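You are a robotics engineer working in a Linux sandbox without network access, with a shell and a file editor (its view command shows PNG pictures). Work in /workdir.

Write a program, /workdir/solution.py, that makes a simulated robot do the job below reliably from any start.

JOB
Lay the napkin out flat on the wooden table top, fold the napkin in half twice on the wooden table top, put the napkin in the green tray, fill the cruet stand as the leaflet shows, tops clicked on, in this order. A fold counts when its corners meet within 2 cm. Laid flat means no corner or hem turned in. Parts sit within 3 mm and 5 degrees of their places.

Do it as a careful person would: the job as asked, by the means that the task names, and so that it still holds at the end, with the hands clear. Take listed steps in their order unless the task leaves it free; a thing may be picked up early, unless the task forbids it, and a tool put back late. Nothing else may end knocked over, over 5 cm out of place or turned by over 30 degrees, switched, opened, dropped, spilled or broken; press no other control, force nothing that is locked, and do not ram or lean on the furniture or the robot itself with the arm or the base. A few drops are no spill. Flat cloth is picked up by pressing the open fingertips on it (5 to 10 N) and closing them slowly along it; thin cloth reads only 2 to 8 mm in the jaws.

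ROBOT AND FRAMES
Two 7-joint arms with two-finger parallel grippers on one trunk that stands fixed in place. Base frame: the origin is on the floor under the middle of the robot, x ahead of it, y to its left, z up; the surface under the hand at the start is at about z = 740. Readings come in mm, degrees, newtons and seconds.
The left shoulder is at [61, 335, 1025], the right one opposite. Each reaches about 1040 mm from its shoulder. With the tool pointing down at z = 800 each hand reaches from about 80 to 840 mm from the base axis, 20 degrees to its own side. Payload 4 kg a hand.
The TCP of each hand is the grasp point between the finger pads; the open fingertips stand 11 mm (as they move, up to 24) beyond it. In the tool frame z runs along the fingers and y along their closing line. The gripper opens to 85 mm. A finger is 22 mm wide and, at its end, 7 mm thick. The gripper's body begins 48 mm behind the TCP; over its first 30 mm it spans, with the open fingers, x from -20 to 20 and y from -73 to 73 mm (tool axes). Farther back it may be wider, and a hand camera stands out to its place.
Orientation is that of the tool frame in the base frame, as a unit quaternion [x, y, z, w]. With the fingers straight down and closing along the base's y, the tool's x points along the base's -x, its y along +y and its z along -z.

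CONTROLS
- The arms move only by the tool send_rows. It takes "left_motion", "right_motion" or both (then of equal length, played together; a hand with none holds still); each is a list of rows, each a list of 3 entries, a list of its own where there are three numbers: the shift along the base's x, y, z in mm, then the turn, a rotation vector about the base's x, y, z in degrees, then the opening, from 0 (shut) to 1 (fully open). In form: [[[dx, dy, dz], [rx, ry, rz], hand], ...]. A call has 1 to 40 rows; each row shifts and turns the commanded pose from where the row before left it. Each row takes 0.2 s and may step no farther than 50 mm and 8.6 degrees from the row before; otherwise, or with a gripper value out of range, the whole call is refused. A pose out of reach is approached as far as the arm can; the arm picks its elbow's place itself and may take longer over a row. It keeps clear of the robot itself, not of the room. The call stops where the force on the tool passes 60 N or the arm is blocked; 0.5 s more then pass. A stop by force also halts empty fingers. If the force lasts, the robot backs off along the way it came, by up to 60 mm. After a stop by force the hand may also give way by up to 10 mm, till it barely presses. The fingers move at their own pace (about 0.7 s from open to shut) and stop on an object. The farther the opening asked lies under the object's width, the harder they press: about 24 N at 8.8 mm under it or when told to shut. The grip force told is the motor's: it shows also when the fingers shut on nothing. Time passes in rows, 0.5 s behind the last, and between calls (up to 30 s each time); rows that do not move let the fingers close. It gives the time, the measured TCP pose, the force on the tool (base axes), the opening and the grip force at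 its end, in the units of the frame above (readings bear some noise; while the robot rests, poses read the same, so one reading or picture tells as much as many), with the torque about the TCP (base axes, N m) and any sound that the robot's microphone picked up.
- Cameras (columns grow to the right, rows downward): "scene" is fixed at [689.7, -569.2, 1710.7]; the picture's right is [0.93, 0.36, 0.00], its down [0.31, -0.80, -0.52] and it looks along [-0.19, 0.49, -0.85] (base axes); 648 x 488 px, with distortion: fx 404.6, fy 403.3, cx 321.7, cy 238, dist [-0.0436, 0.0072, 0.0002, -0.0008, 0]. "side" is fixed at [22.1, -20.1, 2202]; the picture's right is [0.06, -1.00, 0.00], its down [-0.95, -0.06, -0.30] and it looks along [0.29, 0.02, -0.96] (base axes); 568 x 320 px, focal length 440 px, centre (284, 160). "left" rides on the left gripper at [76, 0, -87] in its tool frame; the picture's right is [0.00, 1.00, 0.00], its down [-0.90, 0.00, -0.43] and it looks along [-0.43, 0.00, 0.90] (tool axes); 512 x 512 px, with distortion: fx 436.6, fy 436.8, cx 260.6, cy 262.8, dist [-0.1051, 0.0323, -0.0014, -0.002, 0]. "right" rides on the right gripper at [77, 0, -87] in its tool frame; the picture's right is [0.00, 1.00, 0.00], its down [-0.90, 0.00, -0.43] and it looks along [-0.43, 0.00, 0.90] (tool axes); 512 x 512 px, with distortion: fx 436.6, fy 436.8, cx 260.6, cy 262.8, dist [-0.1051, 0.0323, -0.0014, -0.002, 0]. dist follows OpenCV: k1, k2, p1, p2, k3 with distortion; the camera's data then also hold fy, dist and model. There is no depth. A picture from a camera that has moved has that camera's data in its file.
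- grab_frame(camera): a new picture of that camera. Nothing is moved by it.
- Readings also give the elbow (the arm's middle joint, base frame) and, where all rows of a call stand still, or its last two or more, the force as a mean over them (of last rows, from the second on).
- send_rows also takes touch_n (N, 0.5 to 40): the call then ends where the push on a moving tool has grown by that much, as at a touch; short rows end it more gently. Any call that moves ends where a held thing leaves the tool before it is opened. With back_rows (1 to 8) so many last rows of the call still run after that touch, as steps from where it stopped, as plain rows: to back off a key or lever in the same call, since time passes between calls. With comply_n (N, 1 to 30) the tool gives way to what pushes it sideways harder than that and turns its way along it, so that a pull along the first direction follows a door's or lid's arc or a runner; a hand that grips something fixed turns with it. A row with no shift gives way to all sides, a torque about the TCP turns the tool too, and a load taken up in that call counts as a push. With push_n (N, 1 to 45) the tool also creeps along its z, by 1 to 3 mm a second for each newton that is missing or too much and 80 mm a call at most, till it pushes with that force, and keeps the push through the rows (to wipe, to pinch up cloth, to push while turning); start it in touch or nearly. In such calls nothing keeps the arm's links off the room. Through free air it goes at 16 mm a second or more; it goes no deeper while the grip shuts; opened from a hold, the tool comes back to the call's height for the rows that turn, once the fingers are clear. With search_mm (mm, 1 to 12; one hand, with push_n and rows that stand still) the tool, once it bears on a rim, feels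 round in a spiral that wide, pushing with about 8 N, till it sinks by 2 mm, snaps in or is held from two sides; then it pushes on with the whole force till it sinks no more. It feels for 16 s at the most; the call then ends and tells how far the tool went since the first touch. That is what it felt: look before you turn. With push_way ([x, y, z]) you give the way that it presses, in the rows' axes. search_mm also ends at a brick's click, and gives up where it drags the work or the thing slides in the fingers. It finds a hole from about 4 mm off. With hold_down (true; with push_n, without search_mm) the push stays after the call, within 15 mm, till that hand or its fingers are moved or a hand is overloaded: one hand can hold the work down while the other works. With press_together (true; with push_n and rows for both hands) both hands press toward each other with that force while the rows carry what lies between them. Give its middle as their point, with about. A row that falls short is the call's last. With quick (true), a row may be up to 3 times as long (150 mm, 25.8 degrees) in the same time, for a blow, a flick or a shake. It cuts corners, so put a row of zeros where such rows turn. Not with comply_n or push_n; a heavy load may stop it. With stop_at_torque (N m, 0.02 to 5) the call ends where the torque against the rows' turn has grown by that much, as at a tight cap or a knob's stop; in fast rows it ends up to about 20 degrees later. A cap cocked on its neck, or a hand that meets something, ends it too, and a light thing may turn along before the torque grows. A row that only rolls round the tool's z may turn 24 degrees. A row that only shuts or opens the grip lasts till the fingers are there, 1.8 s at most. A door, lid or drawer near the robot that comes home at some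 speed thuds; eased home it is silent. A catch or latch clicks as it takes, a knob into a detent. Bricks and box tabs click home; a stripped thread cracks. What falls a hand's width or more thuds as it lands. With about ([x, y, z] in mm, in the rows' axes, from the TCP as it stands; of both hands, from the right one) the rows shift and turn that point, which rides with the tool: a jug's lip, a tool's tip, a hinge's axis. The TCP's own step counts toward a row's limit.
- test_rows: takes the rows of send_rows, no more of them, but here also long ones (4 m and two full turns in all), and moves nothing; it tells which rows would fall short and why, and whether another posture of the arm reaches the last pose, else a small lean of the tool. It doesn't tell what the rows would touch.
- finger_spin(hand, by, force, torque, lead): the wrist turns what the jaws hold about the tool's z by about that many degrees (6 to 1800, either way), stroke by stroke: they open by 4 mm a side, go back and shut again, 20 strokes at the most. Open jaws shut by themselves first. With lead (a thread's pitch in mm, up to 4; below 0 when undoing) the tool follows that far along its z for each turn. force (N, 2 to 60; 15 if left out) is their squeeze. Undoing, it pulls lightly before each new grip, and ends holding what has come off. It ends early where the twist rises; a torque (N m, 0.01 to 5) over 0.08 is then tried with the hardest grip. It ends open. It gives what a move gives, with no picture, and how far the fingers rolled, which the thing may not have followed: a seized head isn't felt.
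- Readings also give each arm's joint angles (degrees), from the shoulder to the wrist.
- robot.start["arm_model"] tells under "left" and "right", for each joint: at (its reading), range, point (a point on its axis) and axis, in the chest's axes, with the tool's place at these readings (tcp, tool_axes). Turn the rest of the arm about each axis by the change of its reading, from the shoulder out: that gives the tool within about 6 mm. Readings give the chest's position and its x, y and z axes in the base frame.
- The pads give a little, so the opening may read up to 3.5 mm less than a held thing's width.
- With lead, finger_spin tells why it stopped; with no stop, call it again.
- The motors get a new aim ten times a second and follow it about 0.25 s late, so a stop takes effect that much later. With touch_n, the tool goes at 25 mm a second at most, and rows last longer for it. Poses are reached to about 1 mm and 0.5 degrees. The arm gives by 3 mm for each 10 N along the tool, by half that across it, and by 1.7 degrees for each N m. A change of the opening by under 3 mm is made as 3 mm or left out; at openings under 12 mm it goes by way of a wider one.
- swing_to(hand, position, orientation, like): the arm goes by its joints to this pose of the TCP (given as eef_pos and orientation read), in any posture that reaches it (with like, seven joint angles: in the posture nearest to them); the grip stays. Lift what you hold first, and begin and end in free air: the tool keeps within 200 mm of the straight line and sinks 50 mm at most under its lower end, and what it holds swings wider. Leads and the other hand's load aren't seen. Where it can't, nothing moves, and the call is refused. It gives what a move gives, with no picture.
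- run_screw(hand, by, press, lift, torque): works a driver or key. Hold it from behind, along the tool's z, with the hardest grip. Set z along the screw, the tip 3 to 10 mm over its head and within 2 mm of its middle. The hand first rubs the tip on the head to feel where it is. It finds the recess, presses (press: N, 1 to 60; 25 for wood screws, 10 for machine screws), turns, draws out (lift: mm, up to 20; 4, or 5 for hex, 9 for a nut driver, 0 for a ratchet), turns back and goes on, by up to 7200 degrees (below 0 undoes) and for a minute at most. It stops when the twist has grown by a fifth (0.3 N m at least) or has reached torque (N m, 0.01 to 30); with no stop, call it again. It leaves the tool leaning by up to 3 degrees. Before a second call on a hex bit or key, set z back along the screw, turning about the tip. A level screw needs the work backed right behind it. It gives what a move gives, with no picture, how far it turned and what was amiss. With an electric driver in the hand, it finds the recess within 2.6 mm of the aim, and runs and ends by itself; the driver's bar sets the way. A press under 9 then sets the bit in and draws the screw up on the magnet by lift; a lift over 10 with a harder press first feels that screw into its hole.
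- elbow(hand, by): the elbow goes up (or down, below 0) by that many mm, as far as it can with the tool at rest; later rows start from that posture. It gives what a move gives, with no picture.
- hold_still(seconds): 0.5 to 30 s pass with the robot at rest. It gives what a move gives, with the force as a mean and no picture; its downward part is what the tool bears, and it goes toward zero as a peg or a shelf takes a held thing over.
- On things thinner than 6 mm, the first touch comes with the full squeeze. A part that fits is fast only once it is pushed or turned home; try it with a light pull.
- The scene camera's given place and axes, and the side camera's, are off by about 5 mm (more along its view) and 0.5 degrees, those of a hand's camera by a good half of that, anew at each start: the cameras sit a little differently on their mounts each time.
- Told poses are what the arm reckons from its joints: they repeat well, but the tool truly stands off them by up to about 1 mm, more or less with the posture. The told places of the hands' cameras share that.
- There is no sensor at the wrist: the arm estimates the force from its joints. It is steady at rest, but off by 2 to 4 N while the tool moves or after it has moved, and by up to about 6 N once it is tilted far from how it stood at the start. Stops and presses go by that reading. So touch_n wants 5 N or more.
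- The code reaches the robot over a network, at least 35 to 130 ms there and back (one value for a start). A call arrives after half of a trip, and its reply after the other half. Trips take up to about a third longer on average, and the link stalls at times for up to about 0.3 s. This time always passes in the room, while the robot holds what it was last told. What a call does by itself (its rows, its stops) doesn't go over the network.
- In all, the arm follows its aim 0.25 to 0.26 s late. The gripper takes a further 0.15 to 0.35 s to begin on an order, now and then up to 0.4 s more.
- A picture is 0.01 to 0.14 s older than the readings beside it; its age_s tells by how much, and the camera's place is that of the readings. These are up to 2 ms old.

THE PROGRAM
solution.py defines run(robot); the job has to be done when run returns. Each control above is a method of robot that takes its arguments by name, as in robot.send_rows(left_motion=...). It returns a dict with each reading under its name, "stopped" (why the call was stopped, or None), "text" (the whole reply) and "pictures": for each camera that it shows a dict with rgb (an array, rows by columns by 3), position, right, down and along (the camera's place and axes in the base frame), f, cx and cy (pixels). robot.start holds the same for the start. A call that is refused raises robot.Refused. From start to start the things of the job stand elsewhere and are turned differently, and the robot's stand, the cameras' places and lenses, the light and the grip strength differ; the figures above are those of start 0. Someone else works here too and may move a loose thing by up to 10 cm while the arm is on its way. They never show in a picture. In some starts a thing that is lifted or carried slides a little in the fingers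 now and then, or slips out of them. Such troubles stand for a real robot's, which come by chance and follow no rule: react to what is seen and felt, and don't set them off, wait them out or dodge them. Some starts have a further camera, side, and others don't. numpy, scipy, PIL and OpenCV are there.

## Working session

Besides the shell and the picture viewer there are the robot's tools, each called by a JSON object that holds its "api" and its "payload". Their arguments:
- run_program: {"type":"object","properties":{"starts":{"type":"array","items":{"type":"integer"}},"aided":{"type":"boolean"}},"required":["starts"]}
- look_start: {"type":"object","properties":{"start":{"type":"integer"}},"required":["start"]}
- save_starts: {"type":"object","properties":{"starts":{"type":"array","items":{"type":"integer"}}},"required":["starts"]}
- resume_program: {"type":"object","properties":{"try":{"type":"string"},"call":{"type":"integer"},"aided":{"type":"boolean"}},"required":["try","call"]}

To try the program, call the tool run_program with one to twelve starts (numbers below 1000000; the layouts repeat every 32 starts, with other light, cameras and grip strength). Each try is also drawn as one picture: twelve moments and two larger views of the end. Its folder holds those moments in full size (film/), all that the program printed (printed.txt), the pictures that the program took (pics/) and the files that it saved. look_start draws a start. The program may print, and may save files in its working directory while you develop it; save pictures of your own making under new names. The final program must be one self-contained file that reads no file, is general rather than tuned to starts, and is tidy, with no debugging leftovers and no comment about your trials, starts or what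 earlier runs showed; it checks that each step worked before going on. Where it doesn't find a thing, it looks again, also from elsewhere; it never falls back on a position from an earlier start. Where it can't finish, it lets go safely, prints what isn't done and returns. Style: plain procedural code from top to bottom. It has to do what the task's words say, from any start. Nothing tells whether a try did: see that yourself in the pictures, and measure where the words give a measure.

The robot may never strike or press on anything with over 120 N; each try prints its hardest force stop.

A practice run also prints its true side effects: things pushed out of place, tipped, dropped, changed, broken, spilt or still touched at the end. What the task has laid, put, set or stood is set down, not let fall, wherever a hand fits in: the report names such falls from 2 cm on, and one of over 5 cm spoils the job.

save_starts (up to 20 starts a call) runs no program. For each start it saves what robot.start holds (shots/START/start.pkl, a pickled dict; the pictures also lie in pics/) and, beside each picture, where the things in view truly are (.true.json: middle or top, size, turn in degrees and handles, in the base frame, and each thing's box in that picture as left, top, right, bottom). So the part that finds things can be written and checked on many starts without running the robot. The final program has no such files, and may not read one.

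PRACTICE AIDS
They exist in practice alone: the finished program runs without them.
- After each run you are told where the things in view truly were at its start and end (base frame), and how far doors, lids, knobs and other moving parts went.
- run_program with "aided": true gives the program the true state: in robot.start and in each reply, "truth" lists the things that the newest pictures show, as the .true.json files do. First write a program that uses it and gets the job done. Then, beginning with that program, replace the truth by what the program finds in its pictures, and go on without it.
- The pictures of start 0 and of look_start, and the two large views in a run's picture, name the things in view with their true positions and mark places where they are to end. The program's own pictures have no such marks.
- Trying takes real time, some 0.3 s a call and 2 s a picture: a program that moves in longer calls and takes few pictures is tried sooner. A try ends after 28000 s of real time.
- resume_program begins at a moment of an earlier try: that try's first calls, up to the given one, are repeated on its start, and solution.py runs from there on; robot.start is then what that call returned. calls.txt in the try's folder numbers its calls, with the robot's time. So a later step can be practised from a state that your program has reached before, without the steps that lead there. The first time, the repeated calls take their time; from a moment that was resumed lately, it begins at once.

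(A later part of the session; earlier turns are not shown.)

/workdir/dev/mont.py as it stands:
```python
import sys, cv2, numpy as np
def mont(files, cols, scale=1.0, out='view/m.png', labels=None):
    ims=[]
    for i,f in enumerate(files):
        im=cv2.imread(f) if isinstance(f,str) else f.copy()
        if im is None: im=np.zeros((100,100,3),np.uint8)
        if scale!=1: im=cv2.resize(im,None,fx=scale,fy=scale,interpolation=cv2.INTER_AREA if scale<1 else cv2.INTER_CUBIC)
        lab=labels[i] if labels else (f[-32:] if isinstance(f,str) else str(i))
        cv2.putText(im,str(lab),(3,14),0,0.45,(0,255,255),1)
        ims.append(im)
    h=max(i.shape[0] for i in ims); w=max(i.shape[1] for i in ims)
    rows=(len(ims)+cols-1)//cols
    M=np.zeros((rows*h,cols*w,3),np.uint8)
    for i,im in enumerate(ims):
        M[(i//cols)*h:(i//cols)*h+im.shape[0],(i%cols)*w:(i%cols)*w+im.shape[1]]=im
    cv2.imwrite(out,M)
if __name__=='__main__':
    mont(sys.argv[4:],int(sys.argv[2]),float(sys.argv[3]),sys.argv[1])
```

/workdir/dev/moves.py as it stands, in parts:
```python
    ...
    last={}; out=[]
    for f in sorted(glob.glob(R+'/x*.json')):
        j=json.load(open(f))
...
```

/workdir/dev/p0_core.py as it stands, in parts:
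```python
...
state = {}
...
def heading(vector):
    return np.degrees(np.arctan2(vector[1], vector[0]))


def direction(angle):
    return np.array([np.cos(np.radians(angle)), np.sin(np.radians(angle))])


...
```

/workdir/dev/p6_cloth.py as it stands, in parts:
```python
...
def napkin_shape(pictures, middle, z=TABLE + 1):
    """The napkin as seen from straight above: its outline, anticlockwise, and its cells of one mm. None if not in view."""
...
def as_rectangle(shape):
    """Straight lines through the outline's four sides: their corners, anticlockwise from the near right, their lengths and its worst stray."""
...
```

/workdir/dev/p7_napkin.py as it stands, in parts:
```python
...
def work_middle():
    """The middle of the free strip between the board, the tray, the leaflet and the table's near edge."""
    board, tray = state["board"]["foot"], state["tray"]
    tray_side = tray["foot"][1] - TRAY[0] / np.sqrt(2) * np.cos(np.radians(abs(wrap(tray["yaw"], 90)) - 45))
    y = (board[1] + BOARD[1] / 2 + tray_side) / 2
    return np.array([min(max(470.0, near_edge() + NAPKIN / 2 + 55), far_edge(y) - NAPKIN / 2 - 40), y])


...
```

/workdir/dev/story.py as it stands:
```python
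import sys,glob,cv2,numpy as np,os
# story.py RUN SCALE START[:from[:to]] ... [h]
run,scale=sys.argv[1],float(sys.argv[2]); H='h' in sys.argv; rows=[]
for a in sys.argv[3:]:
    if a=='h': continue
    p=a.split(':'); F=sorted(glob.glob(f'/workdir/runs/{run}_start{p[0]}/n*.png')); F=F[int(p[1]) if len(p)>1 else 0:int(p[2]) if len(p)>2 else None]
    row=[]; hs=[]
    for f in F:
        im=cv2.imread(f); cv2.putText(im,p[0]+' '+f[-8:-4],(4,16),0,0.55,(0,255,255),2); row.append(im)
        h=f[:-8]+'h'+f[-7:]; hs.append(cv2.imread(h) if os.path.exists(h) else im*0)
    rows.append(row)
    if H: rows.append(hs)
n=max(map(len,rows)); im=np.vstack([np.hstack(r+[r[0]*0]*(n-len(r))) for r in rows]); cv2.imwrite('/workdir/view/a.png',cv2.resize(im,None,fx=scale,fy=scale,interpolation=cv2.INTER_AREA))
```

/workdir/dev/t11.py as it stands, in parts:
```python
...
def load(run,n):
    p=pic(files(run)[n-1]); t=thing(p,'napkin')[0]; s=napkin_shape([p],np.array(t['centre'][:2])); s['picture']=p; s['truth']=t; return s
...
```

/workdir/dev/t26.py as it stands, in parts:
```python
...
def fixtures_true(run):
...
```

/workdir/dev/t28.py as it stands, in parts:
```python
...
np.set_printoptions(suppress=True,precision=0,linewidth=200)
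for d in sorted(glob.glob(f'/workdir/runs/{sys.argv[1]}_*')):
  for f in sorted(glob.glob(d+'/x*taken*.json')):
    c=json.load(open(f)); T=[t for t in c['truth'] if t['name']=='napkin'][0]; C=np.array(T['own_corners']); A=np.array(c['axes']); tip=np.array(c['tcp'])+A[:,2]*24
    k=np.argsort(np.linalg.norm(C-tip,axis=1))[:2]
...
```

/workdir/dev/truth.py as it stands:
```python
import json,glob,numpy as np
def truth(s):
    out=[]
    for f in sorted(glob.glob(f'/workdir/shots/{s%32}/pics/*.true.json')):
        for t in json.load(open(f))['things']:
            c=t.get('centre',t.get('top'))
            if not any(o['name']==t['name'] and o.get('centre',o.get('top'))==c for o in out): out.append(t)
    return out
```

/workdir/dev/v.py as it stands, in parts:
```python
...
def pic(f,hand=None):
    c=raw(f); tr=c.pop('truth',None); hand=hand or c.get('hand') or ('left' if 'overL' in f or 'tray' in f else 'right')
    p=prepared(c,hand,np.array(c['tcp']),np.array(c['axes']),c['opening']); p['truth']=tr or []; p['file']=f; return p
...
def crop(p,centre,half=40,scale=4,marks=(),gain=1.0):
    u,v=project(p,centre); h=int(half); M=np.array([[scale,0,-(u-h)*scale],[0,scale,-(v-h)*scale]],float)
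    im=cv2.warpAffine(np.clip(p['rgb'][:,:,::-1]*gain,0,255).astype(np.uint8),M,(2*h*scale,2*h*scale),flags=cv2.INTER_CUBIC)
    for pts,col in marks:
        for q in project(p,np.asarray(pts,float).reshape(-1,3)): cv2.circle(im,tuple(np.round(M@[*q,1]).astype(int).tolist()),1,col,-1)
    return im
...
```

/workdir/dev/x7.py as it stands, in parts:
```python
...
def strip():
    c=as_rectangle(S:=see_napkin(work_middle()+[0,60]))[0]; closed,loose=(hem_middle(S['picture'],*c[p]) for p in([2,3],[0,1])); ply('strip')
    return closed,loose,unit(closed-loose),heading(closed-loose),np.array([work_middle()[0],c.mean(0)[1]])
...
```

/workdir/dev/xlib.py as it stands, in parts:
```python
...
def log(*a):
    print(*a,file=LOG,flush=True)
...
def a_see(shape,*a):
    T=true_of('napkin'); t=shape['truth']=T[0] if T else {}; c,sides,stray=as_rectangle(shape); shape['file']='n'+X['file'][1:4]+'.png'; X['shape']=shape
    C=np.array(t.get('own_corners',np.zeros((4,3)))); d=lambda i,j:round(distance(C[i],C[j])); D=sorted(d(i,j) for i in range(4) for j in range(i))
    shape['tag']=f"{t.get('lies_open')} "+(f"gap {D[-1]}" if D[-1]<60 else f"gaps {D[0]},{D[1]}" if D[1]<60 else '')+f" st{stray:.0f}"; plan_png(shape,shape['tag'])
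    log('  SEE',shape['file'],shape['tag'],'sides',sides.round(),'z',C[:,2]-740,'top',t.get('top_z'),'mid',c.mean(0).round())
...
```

```bash
cd /workdir; cat > dev/t29.py <<'E'
# corners of the folded napkin relative to the bottom one: (along toward crease 2, across toward crease 1)
from v import *
np.set_printoptions(suppress=True,precision=0,linewidth=200)
for d in sorted(glob.glob(f'/workdir/runs/{sys.argv[1]}_*')):
  order=None
  for f in sorted(glob.glob(d+'/x*.json')):
    T=[t for t in json.load(open(f))['truth'] if t['name']=='napkin']
    if not T: continue
    C=np.array(T[0]['own_corners']); tag=f.split('/')[-1][5:-5]
    if 'strip' in tag:
        o=np.argsort(C[:,0]); near,far=o[:2],o[2:]; order=[*near[np.argsort(-C[near,1])],*far[np.argsort(C[far,1])]]; print(); print(d[-3:],end=' ')
        # bottom near, top near, former top far, former bottom far
    if order is not None and T[0]['lies_open']<0.35:
        C=C[order]; m=np.array(T[0]['centre'] if 'centre' in T[0] else T[0]['middle']); y=heading(m-C[0])-45; R=np.array([direction(y),direction(y+90)]).T
        print(f"| {f.split('/')[-1][1:4]} y{y:.0f}",*(str(((c-C[0])[:2]@R).round().astype(int).tolist()).replace(' ','') for c in C[1:]),f"t{T[0]['top_z']-740:.0f}",end=' ')
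print()
E
cd dev; python3 t29.py 071;python3 t29.py 063; cd ..; for s in 480 482 484 485 487 498; do sed -n '/^slide_pressed   -/,$p' runs/071_start$s/log.txt | grep -E '^slide|^    c' | cut -c1-150 | head -3; done; python3 dev/story.py 071 0.62 480:-4 482:-4 484:-4 485:-4 487:-4 498:-4 >/dev/null; python3 - <<'E'
import cv2,glob,numpy as np
rows=[]
for s in (480,482,484,485,487,498):
    F=sorted(glob.glob(f'/workdir/runs/071_start{s}/n*.png'))[-3:]; col=[]
    for f in F:
        im=cv2.imread(f)[70:330,70:330].copy(); cv2.putText(im,f'{s} {f[-8:-4]}',(2,14),0,0.5,(0,255,255),1); col.append(im)
    rows.append(np.vstack(col))
cv2.imwrite('/workdir/view/a.png',np.hstack(rows))
E
```

```text
480 | 025 y4 [-3,-3] [-3,-3] [-1,-4] t14 | 026 y4 [-3,-3] [-3,-3] [-1,-4] t14 | 027 y4 [-3,-3] [-3,-3] [-1,-4] t14 | 028 y74 [-3,-3] [-3,-3] [-1,-4] t13 | 029 y87 [0,0] [1,22] [4,26] t24 
482 | 042 y-0 [0,-5] [1,-10] [5,-11] t16 | 043 y-0 [0,-5] [1,-10] [5,-11] t16 | 044 y-0 [0,-5] [1,-10] [5,-11] t16 | 045 y37 [0,-4] [4,-5] [39,-18] t33 | 046 y71 [2,5] [4,9] [33,-7] t37 
484 | 023 y3 [-1,-2] [8,-8] [10,-10] t12 | 024 y3 [-1,-2] [8,-8] [10,-10] t12 | 025 y3 [-1,-2] [8,-8] [10,-10] t12 | 026 y45 [-1,-2] [6,-8] [27,-20] t19 | 027 y81 [-1,-1] [6,-4] [24,-12] t25 
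485 | 028 y2 [-14,-4] [1,-11] [-4,-15] t16 | 029 y2 [-14,-4] [1,-11] [-4,-15] t16 | 030 y2 [-14,-4] [1,-11] [-4,-15] t16 | 031 y55 [-14,-4] [1,-10] [11,-19] t18 | 032 y78 [-9,2] [4,2] [13,1] t34 
487 | 018 y6 [-7,-3] [-12,-5] [-11,-8] t16 | 019 y6 [-7,-3] [-12,-5] [-11,-8] t16 | 020 y6 [-7,-3] [-12,-5] [-11,-8] t16 | 021 y54 [-7,-3] [-5,-4] [12,-15] t19 | 022 y78 [0,0] [2,4] [22,-6] t28 
494 | 021 y6 [-4,-1] [51,98] [2,-5] t19 | 022 y6 [-4,-1] [51,98] [2,-5] t19 | 023 y6 [-4,-1] [51,98] [2,-5] t19 | 024 y57 [-3,-2] [50,98] [9,-6] t20 | 025 y79 [-1,1] [50,101] [27,7] t32 
496 | 032 y2 [-3,-5] [99,119] [1,-13] t18 | 033 y2 [-3,-5] [99,119] [1,-13] t18 | 034 y2 [-3,-5] [99,119] [1,-13] t18 | 035 y68 [-3,-5] [98,122] [14,-15] t20 | 036 y80 [1,5] [104,127] [10,7] t25 
498 | 036 y-0 [-1,-4] [7,-13] [5,1] t16 | 037 y-0 [-1,-4] [7,-13] [5,1] t16 | 038 y-0 [-1,-4] [7,-13] [5,1] t16 | 039 y61 [-1,-3] [8,-13] [5,2] t16 | 040 y71 [-1,-3] [6,-9] [2,0] t38 
504 | 028 y7 [-4,-1] [120,134] [-7,-8] t22 | 029 y7 [-4,-1] [120,134] [-7,-8] t22 | 030 y7 [-4,-1] [120,134] [-7,-8] t22 | 031 y71 [-3,-2] [117,136] [1,-6] t20 | 032 y93 [-1,0] [115,136] [7,-3] t26 

206 | 021 y3 [-4,-2] [5,-7] [6,-10] t15 | 022 y3 [-4,-2] [5,-7] [6,-10] t15 | 023 y3 [-4,-2] [5,-7] [6,-10] t15 | 024 y52 [-4,-2] [5,-8] [8,-12] t16 | 025 y78 [3,2] [15,1] [19,0] t22 
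208 | 038 y1 [0,-3] [-2,1] [8,-5] t16 | 039 y1 [0,-3] [-2,1] [8,-5] t16 | 040 y1 [0,-3] [-2,1] [8,-5] t16 | 041 y53 [1,-3] [-1,2] [19,-7] t21 | 042 y68 [1,-2] [2,6] [19,-3] t40 
216 | 036 y2 [5,-5] [10,-9] [-5,-2] t21 
slide_pressed   -71 85 c198 t338
    c202 t345 l[381.   79.9 753.1] F[2. 0. 4.] o85.1 {'push_n': 5}   
    c203 t349 l[563.6  66.3 752.9] F[-2.  1.  5.] o85.1 {'push_n': 5}   
slide_pressed   -74 85 c311 t489
    c315 t496 l[370.6 -42.2 760.1] F[-1. -1.  3.] o85.2 {'push_n': 5}   
    c316 t499 l[478.8 -12.9 753.8] F[-3. -1.  4.] o85.5 {'push_n': 5}   
slide_pressed   -70 85 c176 t332
    c180 t339 l[366.1  70.6 758.6] F[ 1. -0.  1.] o85.2 {'push_n': 5}   
    c181 t343 l[517.9  76.2 753.4] F[-1.  1.  5.] o86.4 {'push_n': 5}   
slide_pressed   -73 85 c204 t349
    c208 t356 l[373.1  33.2 759.1] F[ 2. -1.  4.] o85.3 {'push_n': 5}   
    c209 t360 l[517.   40.4 753.6] F[-3. -1.  6.] o85.3 {'push_n': 5}   
slide_pressed   -69 85 c148 t265
    c152 t272 l[ 457.4 -112.   758.9] F[-0. -1.  1.] o85.3 {'push_n': 5}   
    c153 t276 l[ 623.4 -114.1  753.7] F[-2.  0.  4.] o85.3 {'push_n': 5}   
slide_pressed   -63 85 c271 t439
    c275 t445 l[334.7 -58.2 754.2] F[-0. -0.  1.] o84.6 {'push_n': 5}   
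    c276 t448 l[432.6 -55.6 752.8] F[-1.  0.  5.] o85.0 {'push_n': 5}   
```

View /workdir/view/a.png

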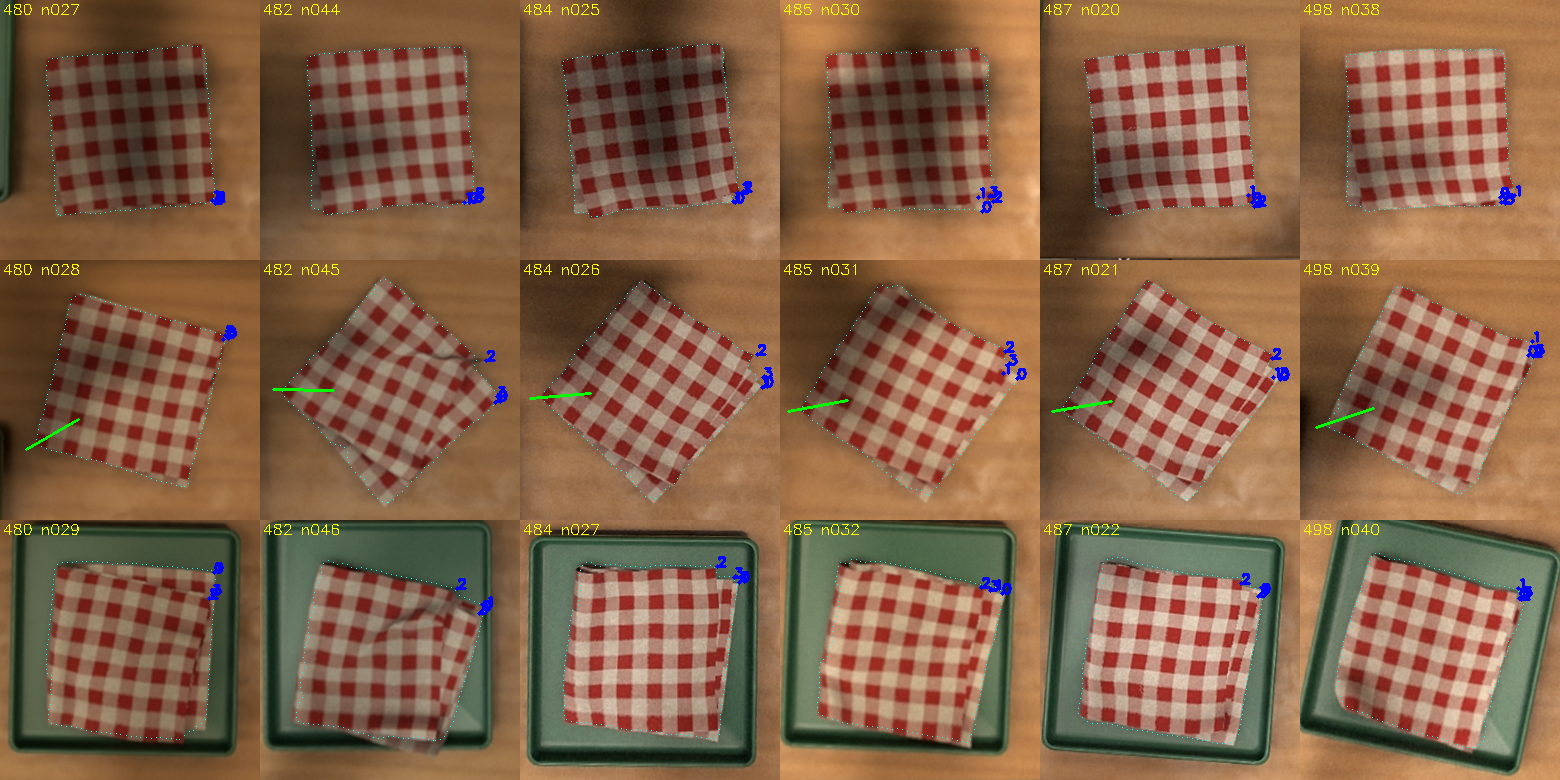

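```bash
cd /workdir; for s in 497 507; do echo == $s; python3 - <<E
import re
L=open('runs/071_start$s/log.txt').read()
i=L.index('fold_first'); c0=int(re.search(r'c(\d+)',L[i:])[1])
for l in open('runs/071_start$s/joints.txt'):
    n=int(l.split()[0])
    if c0+6<=n: print(re.sub(r' +',' ',l.replace('.','').replace('send_rows','')).strip()[:150])
E
done; for s in 480 482 484 485 487 494 496 498 504; do echo $s $(grep -E 'pinch 60' runs/071_start$s/log.txt) $(python3 - <<E
import re
L=open('runs/071_start$s/log.txt').read()
c0=int(re.search(r'fold_second.*? c(\d+)',L)[1])
print([re.sub(r' +',' ',l.replace('.','')).strip()[20:] for l in open('runs/071_start$s/joints.txt') if c0-6<=int(l.split()[0])<c0][-2])
E
); done; cd dev; python3 - <<'E'
from v import *
state['cameras']={}
from t26 import fixtures_true
import t26
fixtures_true('071_start497'); state.update(t26.state)
F=sorted(glob.glob('/workdir/runs/071_start497/x*.png')); [pic(f) for f in F[:2]]; p=pic(F[-1]); print(F[-1])
s=napkin_shape([p],work_middle()+[0,60]); s['outline']=s['outline'][np.linalg.norm(s['outline']-[589,5],axis=1)>45]; print(as_rectangle(s))
cv2.imwrite('/workdir/view/a.png',crop(p,[452,-74,741],200,2,[(np.c_[s['outline'],s['outline'][:,0]*0+741][::4],(0,255,0))]))
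E
```

```text
== 497
131 2006 l [ 601 -146 773] [ 46 72 13 33 -10 73 -34] r [ 326 -120 774] [ 51 33 17 127 -25 23 -18]
132 2029 l [ 599 -172 936] [ 46 59 12 32 -11 78 -34] r [ 325 -150 934] [ 59 11 29 119 -6 52 -32]
133 2049 l [ 575 -270 929] [ 53 59 12 36 -12 64 -45] r [ 303 -277 931] [ 39 10 34 122 -8 61 0]
134 2092 l [583 -12 774] [ 38 58 12 64 -11 59 -26] r [300 -12 770] [ 67 38 20 116 -25 30 -30]
135 2108 l [585 -12 774] [ 38 58 12 64 -11 58 -26] r [297 -12 770] [ 67 38 20 116 -25 30 -30]
136 2147 l [586 -11 774] [ 38 58 12 64 -11 58 -26] r [ 382 -260 965] [ 41 12 36 111 -8 63 -1]
138 2163 l [586 -11 774] [ 38 58 12 64 -11 58 -26] r [ 448 -114 1087] [ 58 18 30 80 2 82 -28]
140 2180 l [584 -11 771] [ 38 58 12 64 -12 59 -26] r [ 448 -114 1087] [ 58 18 30 81 2 81 -28]
141 2193 l [584 -11 862] [ 38 52 12 60 -10 69 -27] r [ 448 -114 1086] [ 58 18 30 81 2 81 -28]
== 507
149 2292 l [ 517 -104 773] [ 59 62 36 63 -35 64 -28] r [ 240 -124 774] [ 45 30 -5 138 12 12 -57]
150 2317 l [ 517 -133 934] [ 58 56 39 43 -32 88 -36] r [ 246 -155 936] [ 16 11 -20 120 -5 61 -29]
151 2339 l [ 572 -255 931] [ 57 62 36 31 -35 74 -39] r [ 300 -260 931] [ 3 11 -12 120 -1 61 -14]
152 2383 l [578 5 770] [ 49 60 36 69 -35 61 -10] r [294 4 770] [ 48 39 -10 113 12 30 -67]
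153 2400 l [578 5 769] [ 49 60 36 69 -35 61 -10] r [295 5 770] [ 48 39 -10 113 12 29 -67]
154 2424 l [578 5 770] [ 49 60 36 68 -35 62 -10] r [303 -22 822] [ 58 30 10 115 -9 36 -43]
161 2445 l [578 5 770] [ 49 60 36 68 -35 62 -10] r [303 -22 822] [ 59 30 10 114 -9 36 -43]
162 2458 l [578 5 859] [ 49 54 38 64 -31 72 -13] r [303 -22 822] [ 59 30 10 114 -9 36 -43]
480 pinch 60 l yaw 30 lean 3 o2.3 [612 136 771] [ 28 54 18 75 -18 53 -7] r [ 410 -112 963] [ 29 19 -4 100 2 62 -33]
482 pinch 60 l yaw -0 lean 3 o2.4 [600 18 770] [ 42 60 28 64 -28 62 -14] r [ 401 -232 965] [ 12 12 -5 109 1 59 -17]
484 pinch 60 l yaw 5 lean 3 o4.8 [602 128 771] [ 19 53 -2 77 2 50 -22] r [ 400 -122 964] [ 25 18 -9 102 3 61 -34]
485 pinch 60 l yaw 11 lean 3 o2.4 [610 96 772] [ 26 55 6 72 -7 54 -18] r [ 410 -153 964] [ 42 16 20 104 -6 60 -20]
487 pinch 60 l yaw 10 lean 3 o3.6 [687 -53 772] [ 26 75 -30 30 34 74 -42] r [ 484 -304 964] [10 20 10 98 -4 62 1]
494 pinch 60 l yaw 13 lean 3 o3.5 [613 45 770] [ 34 58 15 65 -15 58 -18] r [ 411 -204 964] [ 20 14 0 107 -0 59 -19]
496 pinch 60 l yaw 26 lean 3 o2.9 [635 98 770] [ 27 58 12 65 -12 59 -14] r [ 434 -152 965] [ 23 19 -3 99 0 62 -26]
498 pinch 60 l yaw 19 lean 3 o2.7 [567 2 771] [ 48 58 31 71 -31 59 -12] r [ 370 -248 964] [ 12 10 -2 112 -1 62 -14]
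504 pinch 60 l yaw 25 lean 3 o4.0 [688 4 770] [ 29 73 9 30 -9 77 -24] r [ 485 -246 965] [ 13 21 2 96 -1 63 -10]
/workdir/runs/071_start497/x018_fold_first-{}.png
(array([[ 299.7, -156.4],
       [ 613.6, -138.7],
       [ 600.7,   -0. ],
       [ 292.1,    6.2]], dtype=float32), array([314.4, 139.3, 308.7, 162.8], dtype=float32), np.float64(40.096189374429166))
```

View /workdir/view/a.png

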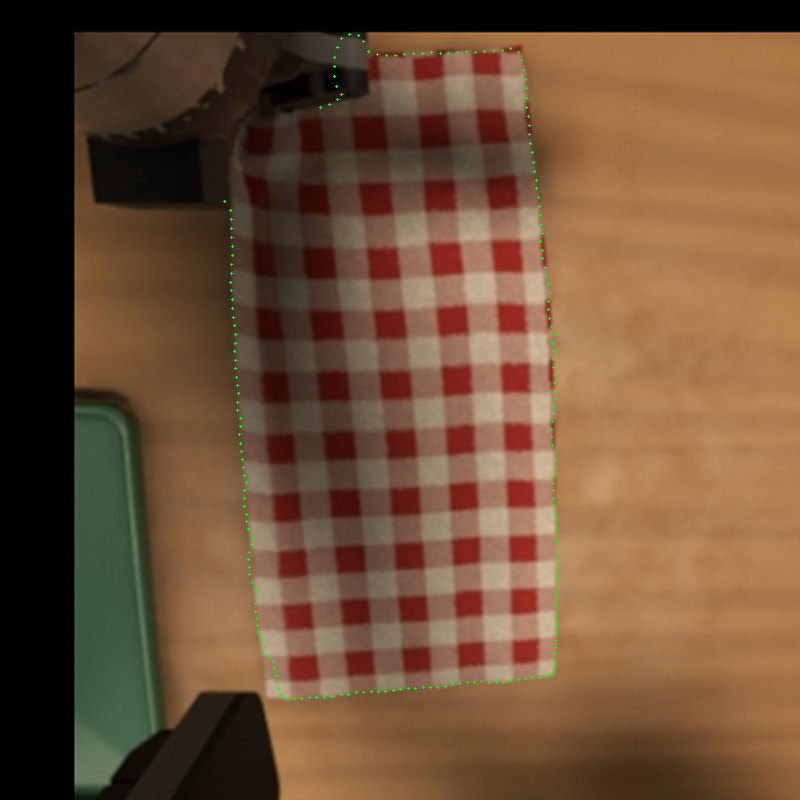

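```bash
cd /workdir; ls; ls dev; wc -l dev/p*.py
```

```text
__pycache__
dev
pics
runs
shots
solution.py
start0
view
b1.py
base0.py
build.sh
cam.py
cl.sh
crop.py
crops.py
data.py
ed.py
jc.txt
jd.txt
lab.sh
labbase.py
layout.py
lg.py
m3.py
m4.py
m5.py
mock.py
mock2.py
mont.py
moves.py
nl.py
old
old_p7.txt
old_p7b.txt
p0_core.py
p1_look.py
p2_room.py
p3_find.py
p4_survey.py
p5_parts.py
p6_cloth.py
p7_napkin.py
p8_job.py
p9_run.py
plab.sh
show.sh
story.py
t1.py
t10.py
t11.py
t12.py
t13.py
t14.py
t15.py
t16.py
t17.py
t18.py
t19.py
t2.py
t20.py
t21.py
t22.py
t23.py
t24.py
t25.py
t26.py
t27.py
t28.py
t29.py
t3.py
t4.py
t5.py
t6.py
t7.py
t8.py
t9.py
truth.py
v.py
x1.py
x10.py
x2.py
x3.py
x4.py
x5.py
x6.py
x7.py
x7.sh
x7base.py
x8.py
x9.py
xcloth.py
xlib.py
zoom.py
   260 dev/p0_core.py
   134 dev/p1_look.py
   154 dev/p2_room.py
   228 dev/p3_find.py
   193 dev/p4_survey.py
   384 dev/p5_parts.py
   134 dev/p6_cloth.py
   617 dev/p7_napkin.py
    35 dev/p8_job.py
    11 dev/p9_run.py
  2150 total
```

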